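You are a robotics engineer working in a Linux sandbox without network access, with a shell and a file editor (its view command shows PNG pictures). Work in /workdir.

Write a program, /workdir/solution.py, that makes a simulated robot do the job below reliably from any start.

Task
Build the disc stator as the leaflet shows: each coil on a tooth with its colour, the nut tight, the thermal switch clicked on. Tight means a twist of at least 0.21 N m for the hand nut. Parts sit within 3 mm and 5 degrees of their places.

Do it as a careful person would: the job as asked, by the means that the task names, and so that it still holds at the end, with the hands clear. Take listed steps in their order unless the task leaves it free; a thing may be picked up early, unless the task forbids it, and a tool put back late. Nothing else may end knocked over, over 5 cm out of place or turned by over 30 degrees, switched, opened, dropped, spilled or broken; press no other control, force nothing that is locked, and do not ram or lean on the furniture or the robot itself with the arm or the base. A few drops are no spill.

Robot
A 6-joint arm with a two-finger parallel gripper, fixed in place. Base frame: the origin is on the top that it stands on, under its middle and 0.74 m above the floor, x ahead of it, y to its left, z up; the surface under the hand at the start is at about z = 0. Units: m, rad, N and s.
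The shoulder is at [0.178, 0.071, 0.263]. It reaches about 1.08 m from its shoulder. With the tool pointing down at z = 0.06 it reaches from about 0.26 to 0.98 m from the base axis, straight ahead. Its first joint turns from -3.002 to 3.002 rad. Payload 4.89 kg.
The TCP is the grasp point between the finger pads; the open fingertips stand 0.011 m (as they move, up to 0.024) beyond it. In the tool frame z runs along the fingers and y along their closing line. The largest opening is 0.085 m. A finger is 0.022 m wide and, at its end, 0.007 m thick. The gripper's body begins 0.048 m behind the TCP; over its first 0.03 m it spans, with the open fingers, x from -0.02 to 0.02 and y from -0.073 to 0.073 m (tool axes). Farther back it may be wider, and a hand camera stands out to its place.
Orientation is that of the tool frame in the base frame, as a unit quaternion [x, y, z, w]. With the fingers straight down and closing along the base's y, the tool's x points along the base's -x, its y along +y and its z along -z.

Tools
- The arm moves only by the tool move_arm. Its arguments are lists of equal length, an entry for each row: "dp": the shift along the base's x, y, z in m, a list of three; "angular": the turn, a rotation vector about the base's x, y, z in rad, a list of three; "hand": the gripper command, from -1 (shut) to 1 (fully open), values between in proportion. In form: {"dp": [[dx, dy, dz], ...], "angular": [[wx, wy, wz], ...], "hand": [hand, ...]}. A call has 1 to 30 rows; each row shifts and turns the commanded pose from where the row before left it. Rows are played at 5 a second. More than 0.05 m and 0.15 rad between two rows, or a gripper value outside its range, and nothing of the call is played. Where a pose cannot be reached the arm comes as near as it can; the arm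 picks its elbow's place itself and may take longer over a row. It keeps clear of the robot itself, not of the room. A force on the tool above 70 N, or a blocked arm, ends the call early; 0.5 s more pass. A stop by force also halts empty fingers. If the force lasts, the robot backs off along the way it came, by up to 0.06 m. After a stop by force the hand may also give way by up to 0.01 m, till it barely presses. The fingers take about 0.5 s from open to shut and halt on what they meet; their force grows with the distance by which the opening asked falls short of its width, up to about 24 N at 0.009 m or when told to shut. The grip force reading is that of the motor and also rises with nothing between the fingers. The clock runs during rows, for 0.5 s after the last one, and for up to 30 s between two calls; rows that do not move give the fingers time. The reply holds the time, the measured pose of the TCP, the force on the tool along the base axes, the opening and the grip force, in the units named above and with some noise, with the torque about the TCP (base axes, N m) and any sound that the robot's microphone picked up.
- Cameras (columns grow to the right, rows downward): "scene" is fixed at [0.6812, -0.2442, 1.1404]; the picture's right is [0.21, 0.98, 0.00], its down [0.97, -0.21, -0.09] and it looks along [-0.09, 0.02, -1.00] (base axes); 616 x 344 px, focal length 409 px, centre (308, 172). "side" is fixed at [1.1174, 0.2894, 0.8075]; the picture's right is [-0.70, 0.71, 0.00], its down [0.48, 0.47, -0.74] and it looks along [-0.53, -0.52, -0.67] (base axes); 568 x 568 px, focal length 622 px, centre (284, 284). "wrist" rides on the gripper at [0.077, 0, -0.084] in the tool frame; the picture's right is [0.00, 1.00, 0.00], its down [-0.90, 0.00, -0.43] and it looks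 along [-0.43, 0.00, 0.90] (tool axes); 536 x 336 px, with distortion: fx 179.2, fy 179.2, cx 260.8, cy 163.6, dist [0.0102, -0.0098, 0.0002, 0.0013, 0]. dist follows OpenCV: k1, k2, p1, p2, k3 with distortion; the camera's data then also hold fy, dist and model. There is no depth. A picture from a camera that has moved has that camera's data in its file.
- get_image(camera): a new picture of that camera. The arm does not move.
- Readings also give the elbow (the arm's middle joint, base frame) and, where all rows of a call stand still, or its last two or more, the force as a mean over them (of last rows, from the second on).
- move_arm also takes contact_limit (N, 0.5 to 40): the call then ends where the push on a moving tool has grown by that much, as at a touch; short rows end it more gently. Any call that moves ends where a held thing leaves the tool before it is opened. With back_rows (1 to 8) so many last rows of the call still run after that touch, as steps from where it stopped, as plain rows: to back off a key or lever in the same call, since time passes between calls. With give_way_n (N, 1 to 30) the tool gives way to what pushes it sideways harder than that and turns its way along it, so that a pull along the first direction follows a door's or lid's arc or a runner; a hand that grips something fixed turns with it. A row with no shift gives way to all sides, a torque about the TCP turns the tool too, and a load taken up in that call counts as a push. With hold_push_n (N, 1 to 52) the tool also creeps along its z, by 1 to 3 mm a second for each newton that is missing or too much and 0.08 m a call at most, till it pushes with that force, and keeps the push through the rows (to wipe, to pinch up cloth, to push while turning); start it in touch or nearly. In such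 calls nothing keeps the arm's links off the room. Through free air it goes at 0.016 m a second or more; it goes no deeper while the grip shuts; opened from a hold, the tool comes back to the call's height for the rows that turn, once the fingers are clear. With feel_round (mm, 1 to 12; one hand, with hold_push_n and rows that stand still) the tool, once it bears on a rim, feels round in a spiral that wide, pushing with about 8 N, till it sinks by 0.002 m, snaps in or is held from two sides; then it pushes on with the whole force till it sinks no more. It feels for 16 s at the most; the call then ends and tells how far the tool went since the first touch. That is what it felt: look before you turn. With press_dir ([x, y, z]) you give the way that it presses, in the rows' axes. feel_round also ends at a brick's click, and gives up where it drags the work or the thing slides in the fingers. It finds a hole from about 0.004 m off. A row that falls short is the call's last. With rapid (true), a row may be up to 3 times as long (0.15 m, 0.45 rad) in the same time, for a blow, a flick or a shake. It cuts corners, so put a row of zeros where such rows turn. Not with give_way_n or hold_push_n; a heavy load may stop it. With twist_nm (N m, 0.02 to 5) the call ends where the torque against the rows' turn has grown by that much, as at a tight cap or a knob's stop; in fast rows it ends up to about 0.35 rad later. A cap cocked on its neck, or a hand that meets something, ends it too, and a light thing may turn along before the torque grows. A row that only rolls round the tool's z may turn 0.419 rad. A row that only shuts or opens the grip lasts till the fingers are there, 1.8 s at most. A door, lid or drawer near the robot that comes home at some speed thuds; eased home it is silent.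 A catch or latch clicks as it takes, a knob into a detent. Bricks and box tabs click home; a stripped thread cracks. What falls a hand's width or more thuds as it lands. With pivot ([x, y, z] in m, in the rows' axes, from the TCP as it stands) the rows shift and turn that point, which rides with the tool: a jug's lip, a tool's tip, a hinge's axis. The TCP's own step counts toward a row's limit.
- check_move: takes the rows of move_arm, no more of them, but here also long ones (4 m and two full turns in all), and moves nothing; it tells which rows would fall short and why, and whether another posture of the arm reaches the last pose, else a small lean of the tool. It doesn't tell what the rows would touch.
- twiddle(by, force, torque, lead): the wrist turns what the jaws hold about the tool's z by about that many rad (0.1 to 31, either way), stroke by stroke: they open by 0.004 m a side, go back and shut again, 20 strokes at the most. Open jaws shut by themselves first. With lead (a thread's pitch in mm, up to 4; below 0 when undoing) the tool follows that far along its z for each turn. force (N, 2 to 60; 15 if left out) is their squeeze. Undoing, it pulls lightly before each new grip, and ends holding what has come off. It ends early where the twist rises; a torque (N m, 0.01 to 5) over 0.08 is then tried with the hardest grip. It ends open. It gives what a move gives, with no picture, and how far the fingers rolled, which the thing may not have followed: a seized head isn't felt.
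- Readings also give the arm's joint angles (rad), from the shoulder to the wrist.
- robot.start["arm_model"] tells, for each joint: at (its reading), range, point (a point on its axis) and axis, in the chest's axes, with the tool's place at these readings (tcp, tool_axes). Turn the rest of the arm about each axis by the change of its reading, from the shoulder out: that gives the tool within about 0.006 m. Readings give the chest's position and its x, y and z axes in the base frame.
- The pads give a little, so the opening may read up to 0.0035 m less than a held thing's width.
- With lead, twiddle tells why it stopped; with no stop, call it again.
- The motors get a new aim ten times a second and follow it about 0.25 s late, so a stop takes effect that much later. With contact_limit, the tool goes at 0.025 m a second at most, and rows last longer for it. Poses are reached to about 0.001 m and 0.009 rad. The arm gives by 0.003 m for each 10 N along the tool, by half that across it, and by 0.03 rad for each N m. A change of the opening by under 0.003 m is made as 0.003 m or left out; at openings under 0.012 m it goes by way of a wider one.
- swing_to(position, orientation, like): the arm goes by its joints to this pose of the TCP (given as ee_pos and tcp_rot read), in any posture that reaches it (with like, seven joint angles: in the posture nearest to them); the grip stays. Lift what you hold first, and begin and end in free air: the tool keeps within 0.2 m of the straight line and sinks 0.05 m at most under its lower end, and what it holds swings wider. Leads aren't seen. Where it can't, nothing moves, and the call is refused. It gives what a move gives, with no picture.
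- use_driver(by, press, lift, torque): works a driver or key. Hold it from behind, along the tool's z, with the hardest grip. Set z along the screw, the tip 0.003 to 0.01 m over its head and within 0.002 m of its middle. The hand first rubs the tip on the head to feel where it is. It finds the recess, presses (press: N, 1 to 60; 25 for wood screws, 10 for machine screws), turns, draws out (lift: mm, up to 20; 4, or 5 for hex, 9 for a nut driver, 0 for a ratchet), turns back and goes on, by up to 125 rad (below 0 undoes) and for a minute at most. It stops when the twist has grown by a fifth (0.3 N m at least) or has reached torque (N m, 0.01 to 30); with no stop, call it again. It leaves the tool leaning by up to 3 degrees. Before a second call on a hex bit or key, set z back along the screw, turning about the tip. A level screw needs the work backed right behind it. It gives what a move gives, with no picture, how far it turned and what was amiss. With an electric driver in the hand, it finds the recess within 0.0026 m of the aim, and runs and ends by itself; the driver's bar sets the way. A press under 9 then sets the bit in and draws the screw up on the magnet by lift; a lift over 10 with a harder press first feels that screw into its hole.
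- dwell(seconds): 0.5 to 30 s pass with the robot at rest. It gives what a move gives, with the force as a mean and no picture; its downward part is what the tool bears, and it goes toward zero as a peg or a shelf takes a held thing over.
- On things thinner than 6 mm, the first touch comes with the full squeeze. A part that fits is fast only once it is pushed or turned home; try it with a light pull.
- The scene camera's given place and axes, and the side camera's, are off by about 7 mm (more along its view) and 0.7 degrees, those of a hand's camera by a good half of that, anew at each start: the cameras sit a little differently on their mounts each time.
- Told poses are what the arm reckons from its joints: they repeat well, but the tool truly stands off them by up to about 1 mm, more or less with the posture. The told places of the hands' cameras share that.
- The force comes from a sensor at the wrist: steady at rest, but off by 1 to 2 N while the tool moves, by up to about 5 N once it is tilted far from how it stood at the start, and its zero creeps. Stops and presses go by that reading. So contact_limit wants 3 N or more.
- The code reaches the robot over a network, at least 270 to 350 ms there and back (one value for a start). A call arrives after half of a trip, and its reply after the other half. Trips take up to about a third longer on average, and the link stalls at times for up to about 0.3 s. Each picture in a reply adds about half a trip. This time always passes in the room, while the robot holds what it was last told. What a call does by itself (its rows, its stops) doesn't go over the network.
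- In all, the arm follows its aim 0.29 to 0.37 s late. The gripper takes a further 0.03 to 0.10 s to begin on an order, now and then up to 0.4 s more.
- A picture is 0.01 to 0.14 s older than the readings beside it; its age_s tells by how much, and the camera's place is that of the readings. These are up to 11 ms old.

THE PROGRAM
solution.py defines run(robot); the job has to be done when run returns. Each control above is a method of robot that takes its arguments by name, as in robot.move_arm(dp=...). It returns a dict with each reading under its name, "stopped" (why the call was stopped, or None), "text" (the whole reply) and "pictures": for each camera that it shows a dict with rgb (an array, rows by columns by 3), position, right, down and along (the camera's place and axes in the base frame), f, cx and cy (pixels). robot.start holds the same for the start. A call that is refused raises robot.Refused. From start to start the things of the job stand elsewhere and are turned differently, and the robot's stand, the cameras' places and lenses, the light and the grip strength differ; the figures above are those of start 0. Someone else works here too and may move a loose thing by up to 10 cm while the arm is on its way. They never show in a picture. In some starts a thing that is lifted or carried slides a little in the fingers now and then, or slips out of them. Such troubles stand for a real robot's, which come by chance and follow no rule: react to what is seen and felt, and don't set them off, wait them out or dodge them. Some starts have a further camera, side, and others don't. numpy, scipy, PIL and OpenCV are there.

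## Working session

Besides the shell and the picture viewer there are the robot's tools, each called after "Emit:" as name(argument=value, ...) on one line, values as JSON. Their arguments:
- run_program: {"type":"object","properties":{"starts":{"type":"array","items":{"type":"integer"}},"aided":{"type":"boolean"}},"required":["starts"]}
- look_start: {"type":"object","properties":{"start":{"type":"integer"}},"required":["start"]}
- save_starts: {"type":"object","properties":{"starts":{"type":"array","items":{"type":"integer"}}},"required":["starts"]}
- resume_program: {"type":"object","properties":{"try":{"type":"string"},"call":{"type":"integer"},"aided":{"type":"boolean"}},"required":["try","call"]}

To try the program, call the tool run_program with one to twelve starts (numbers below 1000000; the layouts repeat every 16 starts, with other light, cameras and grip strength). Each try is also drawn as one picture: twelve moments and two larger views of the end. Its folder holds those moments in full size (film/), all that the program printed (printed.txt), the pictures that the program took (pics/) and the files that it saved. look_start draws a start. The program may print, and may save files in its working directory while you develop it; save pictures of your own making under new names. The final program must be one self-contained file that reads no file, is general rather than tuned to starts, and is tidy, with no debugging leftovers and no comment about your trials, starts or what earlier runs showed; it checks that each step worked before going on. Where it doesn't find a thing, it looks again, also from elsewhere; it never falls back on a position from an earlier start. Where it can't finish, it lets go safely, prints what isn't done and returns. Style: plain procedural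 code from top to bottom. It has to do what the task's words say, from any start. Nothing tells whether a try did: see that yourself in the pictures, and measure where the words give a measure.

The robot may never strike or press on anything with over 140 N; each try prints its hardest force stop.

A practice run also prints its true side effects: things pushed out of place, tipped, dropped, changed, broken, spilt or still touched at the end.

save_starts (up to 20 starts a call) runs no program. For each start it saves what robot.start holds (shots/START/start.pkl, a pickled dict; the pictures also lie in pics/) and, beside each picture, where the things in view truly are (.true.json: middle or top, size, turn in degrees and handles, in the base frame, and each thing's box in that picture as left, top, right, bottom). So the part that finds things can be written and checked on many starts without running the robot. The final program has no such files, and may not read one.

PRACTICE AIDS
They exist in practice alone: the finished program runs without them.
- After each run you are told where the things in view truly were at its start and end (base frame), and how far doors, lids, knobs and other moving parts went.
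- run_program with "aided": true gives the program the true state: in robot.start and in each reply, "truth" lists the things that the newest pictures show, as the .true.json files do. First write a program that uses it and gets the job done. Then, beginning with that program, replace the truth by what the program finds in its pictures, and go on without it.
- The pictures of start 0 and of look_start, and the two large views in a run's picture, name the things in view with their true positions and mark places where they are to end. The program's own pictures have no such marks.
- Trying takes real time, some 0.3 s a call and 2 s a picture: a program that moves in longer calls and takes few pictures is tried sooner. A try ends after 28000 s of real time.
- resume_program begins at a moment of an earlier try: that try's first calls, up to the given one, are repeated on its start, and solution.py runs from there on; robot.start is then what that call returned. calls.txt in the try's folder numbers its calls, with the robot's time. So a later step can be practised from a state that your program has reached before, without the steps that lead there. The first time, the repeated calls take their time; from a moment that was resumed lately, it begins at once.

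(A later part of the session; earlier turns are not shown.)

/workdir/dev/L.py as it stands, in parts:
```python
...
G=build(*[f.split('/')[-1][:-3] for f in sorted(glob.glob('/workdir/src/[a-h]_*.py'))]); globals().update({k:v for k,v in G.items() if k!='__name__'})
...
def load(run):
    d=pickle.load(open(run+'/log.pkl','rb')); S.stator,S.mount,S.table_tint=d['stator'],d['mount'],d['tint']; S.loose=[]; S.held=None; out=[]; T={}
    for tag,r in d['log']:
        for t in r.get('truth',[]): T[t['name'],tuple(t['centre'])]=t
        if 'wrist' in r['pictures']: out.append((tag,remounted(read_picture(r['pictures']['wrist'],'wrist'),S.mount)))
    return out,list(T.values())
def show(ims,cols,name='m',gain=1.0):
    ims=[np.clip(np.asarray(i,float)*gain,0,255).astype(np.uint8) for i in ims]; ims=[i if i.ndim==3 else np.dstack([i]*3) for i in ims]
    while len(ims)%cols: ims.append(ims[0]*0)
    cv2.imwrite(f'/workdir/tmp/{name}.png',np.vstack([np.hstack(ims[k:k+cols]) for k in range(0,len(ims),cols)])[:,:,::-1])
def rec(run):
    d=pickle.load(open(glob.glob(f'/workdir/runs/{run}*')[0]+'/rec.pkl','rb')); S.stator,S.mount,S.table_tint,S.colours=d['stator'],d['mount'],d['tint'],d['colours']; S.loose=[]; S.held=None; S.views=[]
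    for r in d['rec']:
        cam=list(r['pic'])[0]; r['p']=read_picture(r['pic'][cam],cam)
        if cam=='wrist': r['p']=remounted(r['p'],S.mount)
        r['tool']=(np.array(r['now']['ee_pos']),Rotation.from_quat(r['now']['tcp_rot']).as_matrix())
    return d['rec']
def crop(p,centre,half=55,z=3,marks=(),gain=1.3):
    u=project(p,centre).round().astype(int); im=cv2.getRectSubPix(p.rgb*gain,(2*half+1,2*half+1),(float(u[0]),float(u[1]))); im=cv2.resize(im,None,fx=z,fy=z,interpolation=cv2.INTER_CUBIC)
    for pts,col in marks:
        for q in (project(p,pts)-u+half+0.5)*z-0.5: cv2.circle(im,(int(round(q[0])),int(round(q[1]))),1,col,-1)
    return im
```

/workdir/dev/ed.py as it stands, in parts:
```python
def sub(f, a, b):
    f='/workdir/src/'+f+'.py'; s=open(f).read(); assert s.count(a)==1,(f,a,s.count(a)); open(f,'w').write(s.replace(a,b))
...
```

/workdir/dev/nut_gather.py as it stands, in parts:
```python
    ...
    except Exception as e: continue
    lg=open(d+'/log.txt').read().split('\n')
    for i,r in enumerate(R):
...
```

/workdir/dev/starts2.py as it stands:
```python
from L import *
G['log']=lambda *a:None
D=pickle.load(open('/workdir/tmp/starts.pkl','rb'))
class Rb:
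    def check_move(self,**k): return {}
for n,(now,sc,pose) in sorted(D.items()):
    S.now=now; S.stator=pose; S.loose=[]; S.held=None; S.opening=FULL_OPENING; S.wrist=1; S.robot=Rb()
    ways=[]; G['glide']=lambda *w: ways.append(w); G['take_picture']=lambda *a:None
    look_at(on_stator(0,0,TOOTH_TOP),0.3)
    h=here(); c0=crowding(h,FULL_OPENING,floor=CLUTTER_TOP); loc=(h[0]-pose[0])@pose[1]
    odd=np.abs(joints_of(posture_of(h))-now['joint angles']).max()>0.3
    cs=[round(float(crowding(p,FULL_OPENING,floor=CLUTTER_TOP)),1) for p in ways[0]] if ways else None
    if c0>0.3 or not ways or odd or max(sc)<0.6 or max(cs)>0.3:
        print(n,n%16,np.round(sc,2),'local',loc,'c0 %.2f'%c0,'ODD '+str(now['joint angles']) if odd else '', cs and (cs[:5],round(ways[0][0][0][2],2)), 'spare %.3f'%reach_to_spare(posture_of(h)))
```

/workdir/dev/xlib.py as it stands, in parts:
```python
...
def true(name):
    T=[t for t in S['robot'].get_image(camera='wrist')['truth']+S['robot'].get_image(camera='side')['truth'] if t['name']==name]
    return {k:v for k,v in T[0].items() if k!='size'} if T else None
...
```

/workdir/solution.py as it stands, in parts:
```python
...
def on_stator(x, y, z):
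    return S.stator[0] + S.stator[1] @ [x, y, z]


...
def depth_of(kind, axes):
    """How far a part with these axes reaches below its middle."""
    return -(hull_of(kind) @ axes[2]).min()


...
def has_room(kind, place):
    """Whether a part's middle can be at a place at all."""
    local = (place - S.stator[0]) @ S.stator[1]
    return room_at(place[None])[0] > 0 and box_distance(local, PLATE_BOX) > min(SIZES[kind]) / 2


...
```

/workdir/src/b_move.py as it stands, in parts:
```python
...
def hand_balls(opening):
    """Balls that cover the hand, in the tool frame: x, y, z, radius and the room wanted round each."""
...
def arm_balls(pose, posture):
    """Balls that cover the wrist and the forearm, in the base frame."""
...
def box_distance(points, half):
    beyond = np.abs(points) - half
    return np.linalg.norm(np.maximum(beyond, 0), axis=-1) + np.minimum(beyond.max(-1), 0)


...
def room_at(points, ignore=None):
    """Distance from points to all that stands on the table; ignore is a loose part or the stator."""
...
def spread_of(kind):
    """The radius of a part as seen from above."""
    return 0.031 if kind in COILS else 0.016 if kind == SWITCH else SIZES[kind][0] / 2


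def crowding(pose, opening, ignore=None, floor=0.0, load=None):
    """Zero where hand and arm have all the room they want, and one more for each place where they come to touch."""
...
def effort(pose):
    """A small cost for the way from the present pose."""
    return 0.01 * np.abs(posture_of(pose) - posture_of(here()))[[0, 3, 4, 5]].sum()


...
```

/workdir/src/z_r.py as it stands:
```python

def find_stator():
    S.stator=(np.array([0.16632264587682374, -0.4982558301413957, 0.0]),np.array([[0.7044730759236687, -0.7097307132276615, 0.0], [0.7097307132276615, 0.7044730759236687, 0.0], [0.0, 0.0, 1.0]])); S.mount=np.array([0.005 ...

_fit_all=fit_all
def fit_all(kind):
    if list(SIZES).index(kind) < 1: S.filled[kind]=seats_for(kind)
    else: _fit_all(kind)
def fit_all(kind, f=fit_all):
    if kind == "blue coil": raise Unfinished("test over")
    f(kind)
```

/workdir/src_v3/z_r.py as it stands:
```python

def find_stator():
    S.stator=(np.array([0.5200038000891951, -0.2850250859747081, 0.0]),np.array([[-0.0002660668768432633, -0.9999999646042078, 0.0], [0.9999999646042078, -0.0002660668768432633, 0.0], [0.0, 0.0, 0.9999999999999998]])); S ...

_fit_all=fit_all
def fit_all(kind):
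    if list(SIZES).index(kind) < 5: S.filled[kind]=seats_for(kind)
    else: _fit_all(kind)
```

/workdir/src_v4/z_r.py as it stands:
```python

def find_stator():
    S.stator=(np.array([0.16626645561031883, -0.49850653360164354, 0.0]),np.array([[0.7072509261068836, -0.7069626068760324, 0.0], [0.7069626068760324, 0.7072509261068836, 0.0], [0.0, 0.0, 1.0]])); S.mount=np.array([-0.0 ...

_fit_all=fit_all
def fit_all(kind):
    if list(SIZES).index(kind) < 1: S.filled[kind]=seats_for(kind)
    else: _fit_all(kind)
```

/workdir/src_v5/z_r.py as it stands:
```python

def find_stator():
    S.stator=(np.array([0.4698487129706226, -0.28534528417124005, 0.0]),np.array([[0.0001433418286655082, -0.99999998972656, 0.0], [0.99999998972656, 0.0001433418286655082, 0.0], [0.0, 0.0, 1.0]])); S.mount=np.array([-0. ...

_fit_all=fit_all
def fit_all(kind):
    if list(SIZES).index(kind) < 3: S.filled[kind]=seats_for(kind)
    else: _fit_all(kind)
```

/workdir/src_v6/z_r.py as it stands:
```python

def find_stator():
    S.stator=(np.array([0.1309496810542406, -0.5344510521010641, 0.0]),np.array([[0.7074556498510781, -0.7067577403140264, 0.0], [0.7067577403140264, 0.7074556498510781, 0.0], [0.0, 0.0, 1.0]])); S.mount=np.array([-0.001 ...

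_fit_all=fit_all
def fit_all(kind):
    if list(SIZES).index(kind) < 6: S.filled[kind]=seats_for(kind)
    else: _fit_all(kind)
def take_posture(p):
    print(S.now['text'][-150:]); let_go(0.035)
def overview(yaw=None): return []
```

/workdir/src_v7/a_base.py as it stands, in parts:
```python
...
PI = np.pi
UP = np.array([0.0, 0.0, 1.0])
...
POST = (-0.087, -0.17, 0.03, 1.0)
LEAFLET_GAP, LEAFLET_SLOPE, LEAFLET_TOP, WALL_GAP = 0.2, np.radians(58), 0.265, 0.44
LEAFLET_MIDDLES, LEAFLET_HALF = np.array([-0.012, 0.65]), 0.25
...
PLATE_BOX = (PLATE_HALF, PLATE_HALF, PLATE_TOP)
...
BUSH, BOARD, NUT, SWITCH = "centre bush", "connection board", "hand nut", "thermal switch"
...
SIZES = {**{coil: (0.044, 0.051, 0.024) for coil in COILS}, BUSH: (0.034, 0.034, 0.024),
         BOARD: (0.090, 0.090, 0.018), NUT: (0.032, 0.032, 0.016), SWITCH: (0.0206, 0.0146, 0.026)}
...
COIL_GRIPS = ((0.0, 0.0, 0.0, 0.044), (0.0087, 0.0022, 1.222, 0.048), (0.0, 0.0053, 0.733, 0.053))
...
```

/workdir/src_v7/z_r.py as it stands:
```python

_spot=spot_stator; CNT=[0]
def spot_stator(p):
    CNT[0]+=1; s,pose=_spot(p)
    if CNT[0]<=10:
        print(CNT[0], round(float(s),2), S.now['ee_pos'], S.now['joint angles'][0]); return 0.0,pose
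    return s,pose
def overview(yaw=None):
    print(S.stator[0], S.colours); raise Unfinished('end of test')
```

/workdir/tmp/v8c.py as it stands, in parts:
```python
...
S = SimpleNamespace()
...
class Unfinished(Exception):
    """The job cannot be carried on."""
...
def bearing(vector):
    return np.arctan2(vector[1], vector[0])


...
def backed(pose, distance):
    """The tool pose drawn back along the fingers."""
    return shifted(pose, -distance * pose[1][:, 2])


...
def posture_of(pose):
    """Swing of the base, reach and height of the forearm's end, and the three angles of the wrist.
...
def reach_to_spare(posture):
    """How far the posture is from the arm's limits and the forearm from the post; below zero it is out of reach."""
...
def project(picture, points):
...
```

```bash
cd /workdir/dev; cat > /tmp/p.py <<'EOF'
from L import *
G['log']=lambda *a:None
R=rec('071_start71')
for k in (36,37,38,39,40,41,42):
    r=R[k]; S.wrist=np.sign(r['now']['joint angles'][5]); pose=r['tool']; p=posture_of(pose); b=arm_balls(pose,p)
    print(k,r['by'][1:3],r['now']['clock'],pose[0],np.array(r['now']['joint angles']),room_at(b[:,:3])-b[:,3],'%.2f'%crowding(pose,0.058))
r=R[37]; S.wrist=-1
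for back in (0,-0.05,-0.085,-0.11):
    pose=backed(r['tool'],back); p=posture_of(pose); b=arm_balls(pose,p)
    print(back,p,'%.3f'%reach_to_spare(p)); print(np.c_[b[:3,:3],(b[:3,:3]-S.stator[0])@S.stator[1],room_at(b[:3,:3])-b[:3,3]])
show([R[k]['p'].rgb for k in (36,37,38,39,40,41)],3)
EOF
cp /tmp/p.py p.py; python3 p.py; grep -n "" ../runs/071_start71/calls.txt | sed -n 358,392p | cut -d: -f2 | tr '\n' ';'
```

```text
36 ['survey', 'look_for'] 951.9 [-0.019 -0.464  0.131] [-1.785  0.356  0.     2.115  2.374  2.056 -1.37 ] [0.211 0.22  0.132 0.096 0.054] 0.00
37 ['shift_aside', 'fetch'] 973.7 [-0.139 -0.403  0.078] [-1.881  0.716  0.     1.904 -0.065 -2.548  1.035] [0.096 0.135 0.116 0.161 0.117] 0.00
38 ['pick', 'shift_aside'] 984.5 [-0.065 -0.4    0.161] [-1.747  0.541  0.     1.874 -0.503 -2.45   1.292] [0.189 0.197 0.189 0.173 0.118] 0.00
39 ['examine', 'pick'] 988.1 [-0.169 -0.432  0.086] [-2.051  0.778  0.     1.571 -0.738 -2.173  1.468] [0.144 0.066 0.032 0.14  0.15 ] 0.00
40 ['examine', 'pick'] 990.9 [-0.115 -0.434  0.167] [-1.911  0.628  0.     1.625 -0.82  -2.264  1.464] [0.233 0.16  0.112 0.206 0.134] 0.00
41 ['examine', 'pick'] 993.7 [-0.174 -0.441  0.087] [-2.053  0.833  0.     1.478 -0.853 -2.169  1.607] [0.123 0.041 0.007 0.116 0.171] 0.57
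42 ['free_seats', 'fit_next'] 1033.1 [ 0.18  -0.517  0.194] [-1.595  0.283  0.     1.902  2.082  1.574 -0.024] [0.295 0.293 0.211 0.159 0.102] 0.00
0 [-1.881  0.475 -0.02   2.687 -2.55   1.038] 0.032
[[ 0.07  -0.408  0.199 -0.004  0.132  0.199  0.096]
 [ 0.042 -0.493  0.243 -0.084  0.091  0.243  0.135]
 [-0.085 -0.452  0.243 -0.144  0.211  0.243  0.116]]
-0.05 [-1.987  0.469 -0.034  2.558 -2.497  0.88 ] 0.015
[[ 0.027 -0.407  0.174 -0.033  0.164  0.174  0.087]
 [-0.007 -0.483  0.229 -0.111  0.134  0.229  0.137]
 [-0.13  -0.429  0.229 -0.159  0.259  0.229  0.096]]
-0.085 [-2.058  0.468 -0.045  2.484 -2.455  0.786] 0.008
[[-0.004 -0.406  0.157 -0.054  0.186  0.157  0.09 ]
 [-0.041 -0.476  0.218 -0.13   0.163  0.218  0.115]
 [-0.159 -0.413  0.218 -0.169  0.291  0.218  0.082]]
-0.11 [-2.107  0.468 -0.054  2.439 -2.425  0.727] 0.007
[[-0.025 -0.405  0.144 -0.069  0.201  0.144  0.096]
 [-0.064 -0.471  0.209 -0.143  0.183  0.209  0.099]
 [-0.179 -0.402  0.209 -0.176  0.313  0.209  0.071]]
358 948.8 s move_arm;359 951.9 s move_arm;360 952.2 s get_image;361 961.1 s move_arm;362 965.9 s swing_to;363 966.2 s check_move;364 967.5 s move_arm;365 973.7 s move_arm;366 974.0 s get_image;367 975.6 s move_arm;368 976.8 s move_arm;369 977.9 s move_arm;370 979.4 s move_arm;371 980.5 s move_arm;372 981.8 s move_arm;373 982.2 s check_move;374 984.5 s move_arm;375 984.8 s get_image;376 985.5 s check_move;377 985.8 s check_move;378 988.1 s move_arm;379 988.5 s get_image;380 989.0 s check_move;381 990.9 s move_arm;382 991.3 s get_image;383 991.8 s check_move;384 993.7 s move_arm;385 994.1 s get_image;386 1022.4 s move_arm;387 1024.5 s move_arm;388 1029.8 s swing_to;389 1030.2 s check_move;390 1033.1 s move_arm;391 1033.4 s get_image;392 1034.3 s check_move;
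```

View /workdir/tmp/m.png

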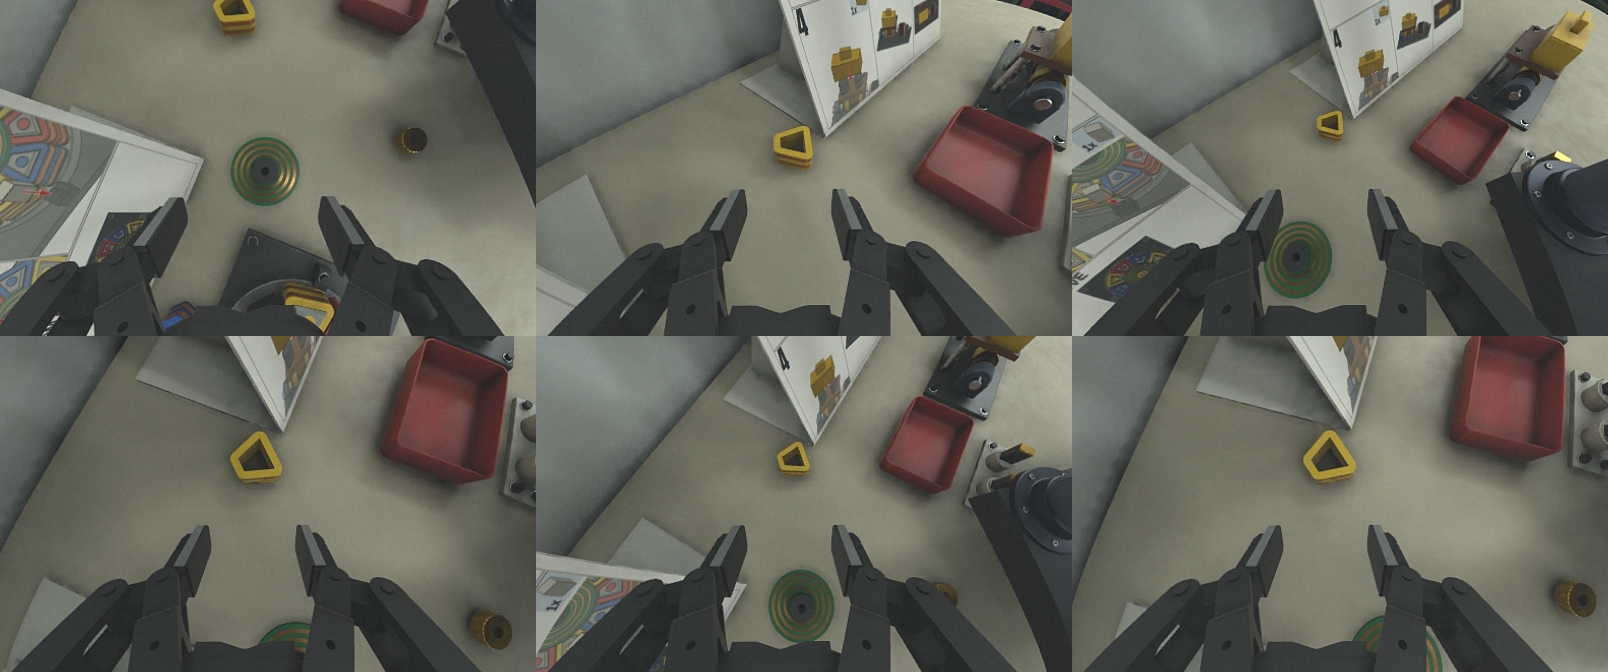

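```bash
cd /workdir/dev; cat > p.py <<'EOF'
from L import *
G['log']=lambda *a:None
R=rec('071_start71')
a=np.array([-0.0863,-0.507,0.002]); b=np.array([-0.099,-0.513,0.002]); ims=[]
for k in range(30,62):
    r=R[k]; u=project(r['p'],a)
    if 20<u[0]<515 and 10<u[1]<250 and (a-r['p'].position)@r['p'].axes[:,2]>0.05:
        im=crop(r['p'],a,half=30,z=4,marks=[(a[None],(255,0,0)),(b[None],(0,0,255))],gain=1.1)
        cv2.putText(im,f"{k} {r['now']['clock']:.0f}",(4,18),0,0.6,(255,255,0),2); ims.append(im)
        S.wrist=np.sign(r['now']['joint angles'][5]); print(k,r['now']['clock'],r['tool'][0],'%.2f'%crowding(r['tool'],0.058))
show(ims[:12],6)
EOF
python3 p.py
```

```text
35 917.6 [ 0.061 -0.582  0.158] 0.00
36 951.9 [-0.019 -0.464  0.131] 0.00
38 984.5 [-0.065 -0.4    0.161] 0.00
40 990.9 [-0.115 -0.434  0.167] 0.00
42 1033.1 [ 0.18  -0.517  0.194] 0.00
43 1035.8 [ 0.18  -0.517  0.194] 0.00
44 1040.2 [-0.079 -0.568  0.221] 0.00
45 1046.4 [-0.117 -0.528  0.149] 0.00
46 1051.2 [-0.102 -0.509  0.15 ] 0.00
47 1057.1 [-0.066 -0.421  0.149] 0.00
48 1069.4 [ 0.108 -0.231  0.253] 0.00
49 1082.0 [-0.034 -0.442  0.238] 0.00
50 1093.0 [ 0.078 -0.598  0.265] 0.00
53 1116.3 [ 0.262 -0.413  0.265] 0.00
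54 1127.5 [-0.079 -0.568  0.221] 0.00
55 1142.3 [-0.118 -0.529  0.149] 0.00
56 1151.4 [-0.102 -0.51   0.15 ] 0.00
57 1161.9 [-0.066 -0.42   0.149] 0.00
61 1264.2 [ 0.076 -0.597  0.141] 0.00
```

View /workdir/tmp/m.png

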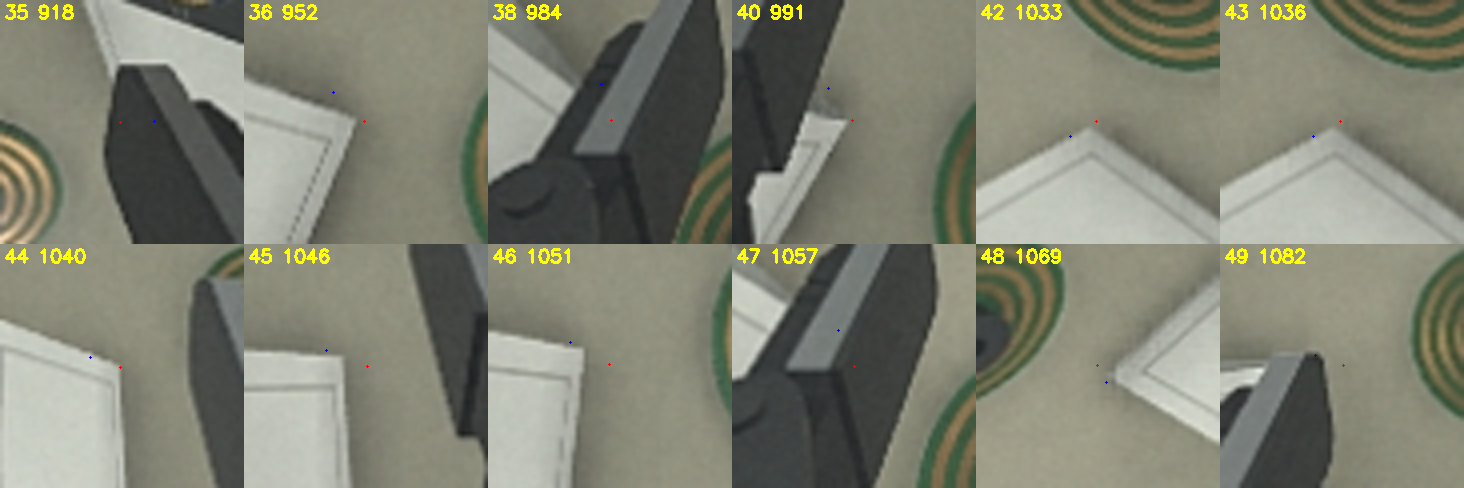

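```bash
cd /workdir/dev; cat > p.py <<'EOF'
from L import *
import json
G['log']=lambda *a:None
R=rec('071_start71'); S.wrist=1
for k in (44,45,46,47):
    pose=R[k]['tool']; b=hand_balls(0.0584); P=pose[0]+b[:,:3]@pose[1].T; room=room_at(P)-b[:,3]; i=room.argmin()
    print(k,R[k]['now']['opening'],'least room %.3f'%room[i],b[i],(P[i]-S.stator[0])@S.stator[1])
D=pickle.load(open('/workdir/tmp/starts.pkl','rb')); rows={}
for n,(now,sc,pose) in sorted(D.items()):
    for f in glob.glob(f'/workdir/shots/{n}/pics/*.true.json'):
        t=json.load(open(f)); t=t if isinstance(t,list) else t.get('things',t)
        for x in t:
            c=x.get('centre') or x.get('middle') or x.get('top')
            if c is None: continue
            loc=(np.array(c)-pose[0])@pose[1]
            if x['name']=='leaflet':
                rows.setdefault(('leaflet',n%16,round(loc[1]*2)),[]).append([*loc[:2],*x['size'],(x['yaw']-np.degrees(bearing(pose[1][:,0]))+90)%180-90])
            else: rows.setdefault((x['name'],-1,0),[]).append([*loc,np.hypot(*loc[:2])])
for k,v in sorted(rows.items()):
    v=np.array(v)
    print(k,*([np.median(v,0)] if k[0]=='leaflet' else [v.min(0),v.max(0)]))
EOF
python3 p.py
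```

```text
44 0.0584 least room 0.054 [ 0.    -0.045 -0.033  0.016  0.008] [-0.268  0.1    0.241]
45 0.058 least room 0.018 [ 0.    -0.045 -0.033  0.016  0.008] [-0.266  0.155  0.17 ]
46 0.0584 least room 0.041 [-0.006 -0.033  0.014  0.005  0.003] [-0.231  0.185  0.136]
47 0.0584 least room 0.112 [-0.042  0.    -0.08   0.024  0.012] [-0.054  0.149  0.166]
('blue coil', -1, 0) [-0.222 -0.435  0.012  0.125] [0.233 0.372 0.012 0.45 ]
('brush guard', -1, 0) [-0.026  0.723  0.104  0.724] [-0.026  0.723  0.104  0.724]
('centre bush', -1, 0) [-0.243 -0.484  0.012  0.154] [0.302 0.003 0.012 0.484]
('connection board', -1, 0) [-0.213  0.129  0.009  0.172] [0.142 0.338 0.009 0.382]
('hand nut', -1, 0) [-0.245  0.015  0.008  0.146] [0.137 0.388 0.008 0.402]
('leaflet', 0, 0) [ -0.32   -0.022   0.42    0.193   0.265 -87.   ]
('leaflet', 1, 0) [ -0.311   0.003   0.42    0.193   0.265 -89.   ]
('leaflet', 2, 0) [ -0.316  -0.064   0.42    0.193   0.265 -84.   ]
('leaflet', 3, 0) [-0.293 -0.055  0.42   0.193  0.265 84.   ]
('leaflet', 5, 0) [ -0.307  -0.077   0.42    0.193   0.265 -87.   ]
('leaflet', 5, 1) [ -0.328   0.601   0.42    0.193   0.265 -88.   ]
('leaflet', 6, 0) [-0.32  -0.024  0.42   0.193  0.265 85.   ]
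('leaflet', 6, 1) [-0.289  0.635  0.42   0.193  0.265 88.   ]
('leaflet', 7, 0) [ -0.28   -0.044   0.42    0.193   0.265 -89.   ]
('leaflet', 8, 0) [ -0.299   0.019   0.42    0.193   0.265 -90.   ]
('leaflet', 9, 0) [ -0.293   0.023   0.42    0.193   0.265 -89.   ]
('leaflet', 10, 0) [-0.317 -0.     0.42   0.193  0.265 86.   ]
('leaflet', 10, 1) [-0.277  0.63   0.42   0.193  0.265 88.   ]
('leaflet', 11, 0) [ -0.303   0.019   0.42    0.193   0.265 -90.   ]
('leaflet', 12, 0) [ -0.314  -0.084   0.42    0.193   0.265 -89.   ]
('leaflet', 13, 0) [ -0.33    0.022   0.42    0.193   0.265 -88.   ]
('leaflet', 14, 0) [-0.296 -0.027  0.42   0.193  0.265 89.   ]
('leaflet', 15, 0) [ -0.314  -0.018   0.42    0.193   0.265 -85.   ]
('new carbon brush', -1, 0) [0.041 0.47  0.029 0.473] [0.091 0.527 0.029 0.534]
('red coil', -1, 0) [-0.198 -0.465  0.012  0.131] [0.269 0.36  0.012 0.467]
('scrap tray', -1, 0) [-0.075  0.481  0.015  0.482] [-0.025  0.518  0.015  0.522]
('thermal switch', -1, 0) [-0.193 -0.446  0.008  0.148] [ 0.244 -0.055  0.008  0.458]
('yellow coil', -1, 0) [-0.19  -0.485  0.012  0.124] [0.261 0.377 0.012 0.486]
```

```bash
cd /workdir; grep -H " shift " runs/*/log.txt | grep -v 071_ | awk '{if ($(NF-3)==-1) print}' | sed 's#runs/##; s#/log.txt##' | cut -c1-120; echo; for f in runs/*/calls.txt; do n=$(grep -c swing_to $f); [ $n -gt 1 ] && echo -n "$(dirname $f | cut -c6-):$n "; done; echo; grep -H " examine " runs/*/log.txt | grep -v 071_ | sed 's#runs/##; s#/log.txt##' | python3 -c "
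import sys,re
for l in sys.stdin:
    m=re.match(r'(\S+?):.*examine (\w+ \w+) \[.*?\] \(\[(.*?)\] \[(.*?)\]\) (\S+) \((.*)\)',l)
    if m and float(m[5])>0.45 and m[6].count('True')>2: print(m[1],m[2],m[3],'| nz',m[4].split()[2],'q',m[5])
" | tail -n 40
```

```text
036_start63:2147 c871 p178 shift thermal switch [0.2521 -0.0148 0.0103] -1 0.191 -0.6981 0.0146
045_start119:602 c280 p68 shift yellow coil [-0.1991 -0.4638 0.0546] -1 0.3313 0.9599 0.044

017_start23:2 029_start39:5 045_start119:2 063_start151:2 068_start71:3 069_start71:3 070_start71:3 071_start71:17 
038_start99 hand nut 0.4507 -0.287 0.0375 | nz -0.2871 q 0.4792
038_start99 hand nut 0.5407 -0.3441 0.0424 | nz -0.0184 q 0.5365
038_start99 hand nut 0.4543 -0.3072 0.0412 | nz 0.9655 q 0.4792
038_start99 hand nut 0.5413 -0.345 0.0423 | nz -0.0113 q 0.5677
040_start99 centre bush 1.0616 -0.4727 0.1279 | nz -0.3258 q 0.4583
040_start99 centre bush 1.1279 -0.4946 0.062 | nz -0.3198 q 0.4844
040_start99 centre bush 1.1959 -0.4946 0.0635 | nz -0.3582 q 0.5104
040_start99 centre bush -0.1029 -0.1341 0.0776 | nz 0.2031 q 0.4844
040_start99 centre bush 1.21 -0.49 0.07 | nz -0.204 q 0.5208
040_start99 centre bush -0.1067 -0.1815 0.0969 | nz -0.2081 q 0.5
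040_start99 centre bush 0.4235 -0.2975 0.0187 | nz -0.1428 q 0.4635
040_start99 centre bush 0.4864 -0.2227 0.0445 | nz 0.0087 q 0.4635
040_start99 centre bush 0.5061 -0.2171 0.0372 | nz 0.0354 q 0.474
040_start99 centre bush 1.1623 -0.2544 0.0782 | nz -0.0294 q 0.5
040_start99 centre bush 0.4682 -0.3314 0.0437 | nz -0.0096 q 0.5104
040_start99 centre bush -0.1094 -0.181 0.092 | nz -0.2037 q 0.5052
040_start99 centre bush -0.147 -0.1895 0.0093 | nz -0.1623 q 0.474
040_start99 centre bush 0.4843 -0.3433 0.0373 | nz -0.0504 q 0.4583
040_start99 centre bush 0.7226 -0.2674 0.0053 | nz 0.063 q 0.4583
040_start99 centre bush 0.7236 -0.2675 0.0069 | nz 0.0452 q 0.6667
040_start99 centre bush 1.0906 -0.5404 0.1207 | nz 0.2165 q 0.5469
040_start99 centre bush 0.4854 -0.224 0.0391 | nz -0.0115 q 0.4792
040_start99 centre bush 0.5882 -0.2866 0.0404 | nz 0.0547 q 0.4948
040_start99 centre bush 1.1523 -0.6459 0.0478 | nz 0.1389 q 0.5469
040_start99 centre bush 1.1175 -0.487 0.0799 | nz -0.3224 q 0.4583
041_start99 hand nut 0.4646 -0.0463 0.0136 | nz -0.0187 q 0.6198
041_start99 hand nut 0.4901 -0.076 0.0122 | nz -0.0184 q 0.6562
044_start104 hand nut 0.1551 -0.405 0.0124 | nz -0.0143 q 0.5417
044_start104 hand nut 0.2497 -0.3746 0.0136 | nz -0.0298 q 0.6667
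044_start104 hand nut 0.7224 -0.311 0.0133 | nz -0.012 q 0.6719
045_start119 yellow coil -0.1968 -0.4284 0.0053 | nz -0.3303 q 0.5677
045_start119 yellow coil -0.1886 -0.4385 0.0119 | nz 0.9994 q 0.7875
045_start119 yellow coil -0.1991 -0.4638 0.0546 | nz 0.9435 q 0.5281
045_start119 yellow coil 0.1161 -0.464 0.0344 | nz 0.9997 q 0.8531
045_start119 yellow coil -0.1891 -0.4386 0.0112 | nz 0.999 q 0.7781
050_start127 centre bush 0.5626 -0.1891 0.013 | nz 0.2099 q 0.4583
050_start127 centre bush 0.4163 -0.3334 0.0479 | nz 0.0272 q 0.5104
050_start127 centre bush 0.5025 -0.1919 0.0208 | nz 0.112 q 0.4896
050_start128 hand nut 0.4436 -0.0217 0.0152 | nz 0.0296 q 0.6302
050_start128 hand nut 0.4375 0.0048 0.0126 | nz -0.0353 q 0.6875
```

```bash
cd /workdir/dev; python3 - <<'EOF'
from ed import sub
sub('f_handle','np.radians([-45, -40, -30, -20, -10, 0, 10, 20, 25, 30, 35, 40, 45, 50, 55, 60])','np.radians([-45, -40, -30, -20, -10, 0, 10, 20, 30, 40, 45, 50, 55])')
sub('f_handle','-0.8 < grasp.pitch + tilt < 1.05 and','-0.8 < grasp.pitch + tilt < 1.0 and')
# slanted grips
sub('a_base','COIL_GRIPS = ((0.0, 0.0, 0.0, 0.044), (0.0087, 0.0022, 1.222, 0.048), (0.0, 0.0053, 0.733, 0.053))',
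 'COIL_GRIPS = ((0.0, 0.0, 0.0, 0.044, 0.0), (0.0087, 0.0022, 1.222, 0.048, 0.0), (0.0, 0.0053, 0.733, 0.053, 0.3),\n              (0.0, 0.0, 0.18, 0.044, 0.8))')
sub('f_handle','''    """Where the fingers can close on a part: the middle, the direction and the width of each grip."""''',
 '''    """Where the fingers can close on a part: the middle, direction and width of each grip, and a cost if it is poor."""''')
sub('f_handle','SIZES[SWITCH][k]) for k in range(3)','SIZES[SWITCH][k], 0.0) for k in range(3)')
sub('f_handle','''        return [(position, bearing(axes[:, 2]) + angle, SIZES[part.kind][k]) for angle, k in ((PI / 2, 1), (0, 2))]
''','''        return [(position, bearing(axes[:, 2]) + angle, width, 0.3 * (width > 0.05))
                for angle, width in zip((PI / 2, 0), SIZES[part.kind][1:])]
''')
sub('f_handle','''side * angle, width)
                for x, y, angle, width in COIL_GRIPS''','''side * angle, width, poorness)
                for x, y, angle, width, poorness in COIL_GRIPS''')
sub('f_handle','0.034 if part.kind == BUSH else 0.032) for','0.034 if part.kind == BUSH else 0.032, 0.0) for')
sub('f_handle','for middle, direction, width in grips:','for middle, direction, width, poorness in grips:')
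sub('f_handle','effort(pose) + 0.3 * (width > 0.05)))','effort(pose) + poorness))')
# leaflets and the next job
sub('a_base',"# What stands round the work: the robot's raised plate and its post, and the leaflets behind the stator.",
 "# What stands round the work: the robot's raised plate and its post and, seen from the stator, leaflets and another job.")
sub('a_base','LEAFLET_MIDDLES, LEAFLET_HALF = np.array([-0.012, 0.65]), 0.25\n',
 'LEAFLET_MIDDLES, LEAFLET_HALF, LEAFLET_PLAY = np.array([-0.012, 0.65]), 0.25, 0.025\nOTHER_JOB_MIDDLE, OTHER_JOB_BOXES = np.array([0.0, 0.72, 0.0]), ((0.13, 0.27, 0.04), (0.13, 0.16, 0.14))\n')
sub('b_move','''def room_at(points, ignore=None):
    """Distance from points to all that stands on the table; ignore is a loose part or the stator."""''',
'''def room_at(points, ignore=None, play=0.0):
    """Distance from points to all that stands on the table; ignore is a loose part or the stator.

    The leaflets do not stand at an exact place: play is how much nearer they are taken to be.
    """''')
sub('b_move','local[:, 2] - LEAFLET_TOP], axis=0)\n','local[:, 2] - LEAFLET_TOP], axis=0) - play\n')
sub('b_move','''    pillars = [POST] +''','''    distances += [box_distance(local - OTHER_JOB_MIDDLE, half) for half in OTHER_JOB_BOXES]
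    pillars = [POST] +''')
sub('b_move','''    balls = np.vstack([balls, arm_balls(pose, posture_of(pose))])
    room = np.minimum(room_at(balls[:, :3], ignore), balls[:, 2] - floor) - balls[:, 3]
''','''    arm = arm_balls(pose, posture_of(pose))
    play = np.repeat([LEAFLET_PLAY if ignore is None else 0.0, 0.0], [len(balls), len(arm)])
    balls = np.vstack([balls, arm])
    room = np.minimum(room_at(balls[:, :3], ignore, play), balls[:, 2] - floor) - balls[:, 3]
''')
sub('e_find','''def has_room(kind, place):
    """Whether a part's middle can be at a place at all."""
    local = (place - S.stator[0]) @ S.stator[1]
    return room_at(place[None])[0] > 0 and box_distance(local, PLATE_BOX) > min(SIZES[kind]) / 2
''','''def can_lie(kind, pose):
    """Whether a part can lie so at all: not inside anything, and resting on the table or on something else."""
    local, foot = (pose[0] - S.stator[0]) @ S.stator[1], pose[0] - depth_of(kind, pose[1]) * UP
    round_middle, round_foot = room_at(np.array([pose[0], foot]))
    rests = foot[2] < 0.015 or round_foot < spread_of(kind)
    return rests and round_middle > 0 and box_distance(local, PLATE_BOX) > min(SIZES[kind]) / 2
''')
sub('e_find','if has_room(kind, pose[0]) and not all','if can_lie(kind, pose) and not all')
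sub('e_find','and has_room(kind, pose[0]):','and can_lie(kind, pose):')
sub('e_find','''    far = [(on_stator(x, side * y, 0), 0.25, yaw) for yaw in (None, 2.5)
           for x, side in ((0.07, 1), (0.28, -1), (-0.14, 1)) for y in np.arange(-2, 3) * 0.24]''',
'''    far = [(on_stator(x, y, 0), 0.25, yaw) for yaw in (None, 2.5)
           for x, order in ((0.07, 1), (0.28, -1), (-0.14, 1)) for y in (-0.48, -0.22, 0.04, 0.3)[::order]]''')
EOF
sed -i 's/play=0.0):/leeway=0.0):/; s/: play is how much nearer/: leeway is how much nearer/; s/axis=0) - play$/axis=0) - leeway/; s/    play = np.repeat/    leeway = np.repeat/; s/ignore, play), balls/ignore, leeway), balls/; s/LEAFLET_PLAY/LEAFLET_LEEWAY/' ../src/b_move.py ../src/a_base.py
cd ..; ./mk.sh final; cp solution.py tmp/v8d.py; cp tmp/final_v7.py solution.py; awk 'length>120' tmp/v8d.py; python3 dev/behind.py v8d; cd dev; python3 starts2.py | cut -c1-220
```

```text
1415 ../solution.py
      [-0.29 -0.27 -0.25 -0.23 -0.21 -0.19 -0.17 -0.15 -0.13]
-0.29 xx74 xxxx 2x72 0300 0000 0000 0000 0000 0000
-0.31 xx8x x612 x310 0000 0000 0000 0000 0000 0000
-0.33      x221 x010 x010 1010 0000 0000 0000 0000
-0.35           x120 x010 0000 0000 0000 0000 0000
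-0.37                1000 0000 0000 0000 0000 0000
-0.39           1013 1010 0000 0000 0000 0000 0000
-0.41      15x1 1340 1010 0000 0000 0000 0000 0000
-0.43 0010 0011 0011 1131 0022 0014 0000 0000 0000
-0.45 1233 1145 4377 5498 67xx 226x 0014 0000 0000
-0.47 48xx 49xx 9xxx xxxx xxxx 8xxx 226x      0000
ok clear 280 ok touching 0 none 40
39 7 [0.84 0.3 ] local [-0.077  0.244  0.378] c0 20.96 ODD [1.6, -1.644, 0.0, 1.503, -0.141, 1.571, 1.6] ([20.3, 21.0, 20.5, 18.8, 15.9], np.float64(0.44)) spare -0.068
71 7 [0.84 0.47] local [-0.163  0.109  0.353] c0 3.24  ([3.2, 0.5, 0.0, 0.0, 0.0], np.float64(0.35)) spare -0.019
116 4 [0.89 0.23] local [-0.096  0.473  0.378] c0 26.68 ODD [1.515, -1.642, 0.0, 1.487, -0.155, 1.571, 1.515] None spare -0.082
125 13 [0.89 0.26] local [-0.08   0.316  0.378] c0 20.58 ODD [1.37, -1.639, 0.0, 1.463, -0.176, 1.571, 1.37] None spare -0.082
150 6 [0.85 0.17] local [-0.362  0.245  0.272] c0 238.51  ([1.0, 0.0, 0.0, 0.0, 0.0], np.float64(0.32)) spare 0.078
1021 13 [0.85 0.25] local [-0.323 -0.036  0.289] c0 44.86  ([0.0, 0.0, 0.0, 0.0, 0.0], np.float64(0.32)) spare 0.027
```

```bash
cd /workdir; cat >> src/z_r.py <<'EOF'
def odd_places(*a, f=odd_places, n=[0]):
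    n[0] += 1
    if n[0] > 3: raise Unfinished("test: search too long")
    return f(*a)
EOF
./mk.sh z_r.py
```

```text
1482 ../solution.py
```

Emit:
resume_program(try="068_start71", call=227)

```text
start 71: the program ran to its end; ended at 533 s after 63 calls; force stops 0; side effects: none; picture: runs/072_start71/film.png
truly, at the start (base frame, m): red coil middle [0.253, -0.217, 0.012], turned 159.0 degrees; yellow coil middle [0.413, -0.644, 0.012], turned 147.0 degrees; blue coil middle [0.262, -0.698, 0.012], turned 114.0 degrees; red coil middle [0.568, -0.677, 0.012], turned 180.0 degrees; yellow coil middle [0.407, -0.525, 0.012], turned -38.0 degrees; blue coil middle [0.281, -0.361, 0.012], turned -134.0 degrees; red coil middle [0.47, -0.819, 0.012], turned -159.0 degrees; yellow coil middle [-0.195, -0.375, 0.012], turned 89.0 degrees; blue coil middle [0.092, -0.61, 0.012], turned 2.0 degrees; centre bush middle [0.35, -0.419, 0.012], turned 35.0 degrees; connection board middle [-0.042, -0.442, 0.009], turned -131.0 degrees; hand nut middle [-0.006, -0.255, 0.008], turned -130.0 degrees; thermal switch middle [0.323, -0.589, 0.008], turned -143.0 degrees; leaflet middle [-0.006, -0.724, 0.133], turned 135.0 degrees
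truly, at the end (base frame, m): red coil middle [0.225, -0.514, 0.034], turned -15.0 degrees; yellow coil middle [0.116, -0.464, 0.034], turned 145.0 degrees; blue coil middle [0.262, -0.698, 0.012], turned 114.0 degrees; red coil middle [0.123, -0.542, 0.034], turned -134.0 degrees; yellow coil middle [0.222, -0.473, 0.034], turned 25.0 degrees; blue coil middle [0.281, -0.361, 0.012], turned -134.0 degrees; red coil middle [0.15, -0.44, 0.034], turned 105.0 degrees; yellow coil middle [0.161, -0.559, 0.034], turned -95.0 degrees; blue coil middle [0.092, -0.61, 0.012], turned 2.0 degrees; centre bush middle [0.35, -0.419, 0.012], turned 35.0 degrees; connection board middle [-0.042, -0.442, 0.009], turned -131.0 degrees; hand nut middle [-0.006, -0.255, 0.008], turned -130.0 degrees; thermal switch middle [0.323, -0.589, 0.008], turned -143.0 degrees; leaflet middle [-0.006, -0.724, 0.133], turned 135.0 degrees
Stopped: test over. Not done: blue coil, centre bush, connection board, hand nut, thermal switch.
```

```bash
cd /workdir; cp tmp/final_v7.py solution.py; grep -v " parts \| hint \| seated " runs/072_start71/log.txt | cut -c1-200 | head -n 40
```

```text
449 c24 p6 shift yellow coil [-0.2464 -0.3999 0.012] -1 1.132 0.9599 0.044
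458 c27 p7 follow yellow coil [-0.247 -0.3994 0.012] [-0.0006 0.0004 0.] -0.003825 1
466 c32 p7 grip yellow coil 0.0476 [-0. -0.0003 0.0003]
478 c36 p7 down yellow coil [0.3775 -0.2429 0.012] 0.03563 [-0. -0.0003 0.0017]
505 c48 p9 follow yellow coil [0.3771 -0.2434 0.012] [0.0004 -0.0004 0.] -0.003144 1
513 c52 p9 grip yellow coil 0.0439 [-0.0005 0.0004 -0.0001]
521 c55 p10 held yellow coil [0.0954 0.2253 -0.1316] 0.675
526 c57 p10 lower yellow coil [-0.1476 0.0027 -0.1021] (-0.3 0.7 0.6)
```

```bash
cd /workdir; sed -i 's/(0.0, 0.0, 0.18, 0.044, 0.8))/(0.0, 0.0, 0.18, 0.046, 0.8))/' src/a_base.py; ./mk.sh final; cp solution.py tmp/final_v8.py; rm -rf src_v8; cp -r src src_v8; awk 'length>120' solution.py; python3 -m pyflakes solution.py 2>&1 | head; diff tmp/final_v7.py solution.py | grep '^>' | cut -c3-; md5sum solution.py
```

```text
1415 ../solution.py
python3.13: No module named pyflakes
# What stands round the work: the robot's raised plate and its post and, seen from the stator, leaflets and another job.
LEAFLET_MIDDLES, LEAFLET_HALF, LEAFLET_LEEWAY = np.array([-0.012, 0.65]), 0.25, 0.025
OTHER_JOB_MIDDLE, OTHER_JOB_BOXES = np.array([0.0, 0.72, 0.0]), ((0.13, 0.27, 0.04), (0.13, 0.16, 0.14))
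COIL_GRIPS = ((0.0, 0.0, 0.0, 0.044, 0.0), (0.0087, 0.0022, 1.222, 0.048, 0.0), (0.0, 0.0053, 0.733, 0.053, 0.3),
              (0.0, 0.0, 0.18, 0.046, 0.8))
def room_at(points, ignore=None, leeway=0.0):
    """Distance from points to all that stands on the table; ignore is a loose part or the stator.

    The leaflets do not stand at an exact place: leeway is how much nearer they are taken to be.
    """
    leaflet = np.max([face, side, local[:, 2] - LEAFLET_TOP], axis=0) - leeway
    distances += [box_distance(local - OTHER_JOB_MIDDLE, half) for half in OTHER_JOB_BOXES]
    arm = arm_balls(pose, posture_of(pose))
    leeway = np.repeat([LEAFLET_LEEWAY if ignore is None else 0.0, 0.0], [len(balls), len(arm)])
    balls = np.vstack([balls, arm])
    room = np.minimum(room_at(balls[:, :3], ignore, leeway), balls[:, 2] - floor) - balls[:, 3]
    """The crowding of a pose, with a little more near the arm's limits; infinite where the arm cannot be."""
    posture = posture_of(pose)
    spare, arm = reach_to_spare(posture), arm_balls(pose, posture)
    if spare < 0 or (room_at(arm[:, :3]) < arm[:, 3]).any():
        return np.inf
    return crowding(pose, opening, ignore, floor) + 0.1 * max(1 - spare / 0.03, 0) ** 2
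    """Moves through some poses; an arm that cannot go on rises a little, to where it has more reach to spare."""
        steps = [shifted(here(), rise * UP + 0.04 * heading(k * PI / 4)) for rise in (0.06, 0.02) for k in range(8)]
        play(*rows_through([max(steps, key=lambda pose: reach_to_spare(posture_of(pose)) + 0.25 * pose[0][2])]))
def well_reached(poses):
    """Those of some poses that lie well within reach, or else those that lie barely within it, or else all."""
    spares = np.array([reach_to_spare(posture_of(pose)) for pose in poses])
    margin = next(margin for margin in (0.008, 0.002, -np.inf) if spares.max() > margin)
    return [pose for pose, spare in zip(poses, spares) if spare > margin]


    columns = [well_reached([(np.array([*position[:2], z]), axes) for z in heights]) for position, axes in line]
def can_lie(kind, pose):
    """Whether a part can lie so at all: not inside anything, and resting on the table or on something else."""
    local, foot = (pose[0] - S.stator[0]) @ S.stator[1], pose[0] - depth_of(kind, pose[1]) * UP
    round_middle, round_foot = room_at(np.array([pose[0], foot]))
    rests = foot[2] < 0.015 or round_foot < spread_of(kind)
    return rests and round_middle > 0 and box_distance(local, PLATE_BOX) > min(SIZES[kind]) / 2
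        if can_lie(kind, pose) and not all(is_accounted_for(pose[0], view) for view in pictures):
                if has_its_colour(picture, kind, pose) and can_lie(kind, pose):
    far = [(on_stator(x, y, 0), 0.25, yaw) for yaw in (None, 2.5)
           for x, order in ((0.07, 1), (0.28, -1), (-0.14, 1)) for y in (-0.48, -0.22, 0.04, 0.3)[::order]]
    """Where the fingers can close on a part: the middle, direction and width of each grip, and a cost if it is poor."""
        return [(position, bearing(axes[:, k]), SIZES[SWITCH][k], 0.0) for k in range(3) if abs(axes[2, k]) < 0.6]
        return [(position, bearing(axes[:, 2]) + angle, width, 0.3 * (width > 0.05))
                for angle, width in zip((PI / 2, 0), SIZES[part.kind][1:])]
        return [(position + axes @ [x, side * y, 0], bearing(axes[:, 0]) + side * angle, width, poorness)
                for x, y, angle, width, poorness in COIL_GRIPS for side in ((1, -1) if angle else (1,))]
    return [(position, angle, 0.034 if part.kind == BUSH else 0.032, 0.0) for angle in np.arange(12) * PI / 12]
    for middle, direction, width, poorness in grips:
                                              cost=cost + 0.3 * pitch ** 2 + effort(pose) + poorness))
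2b1d8b26f5099e6abaa9c26fe833c5d2  solution.py
```

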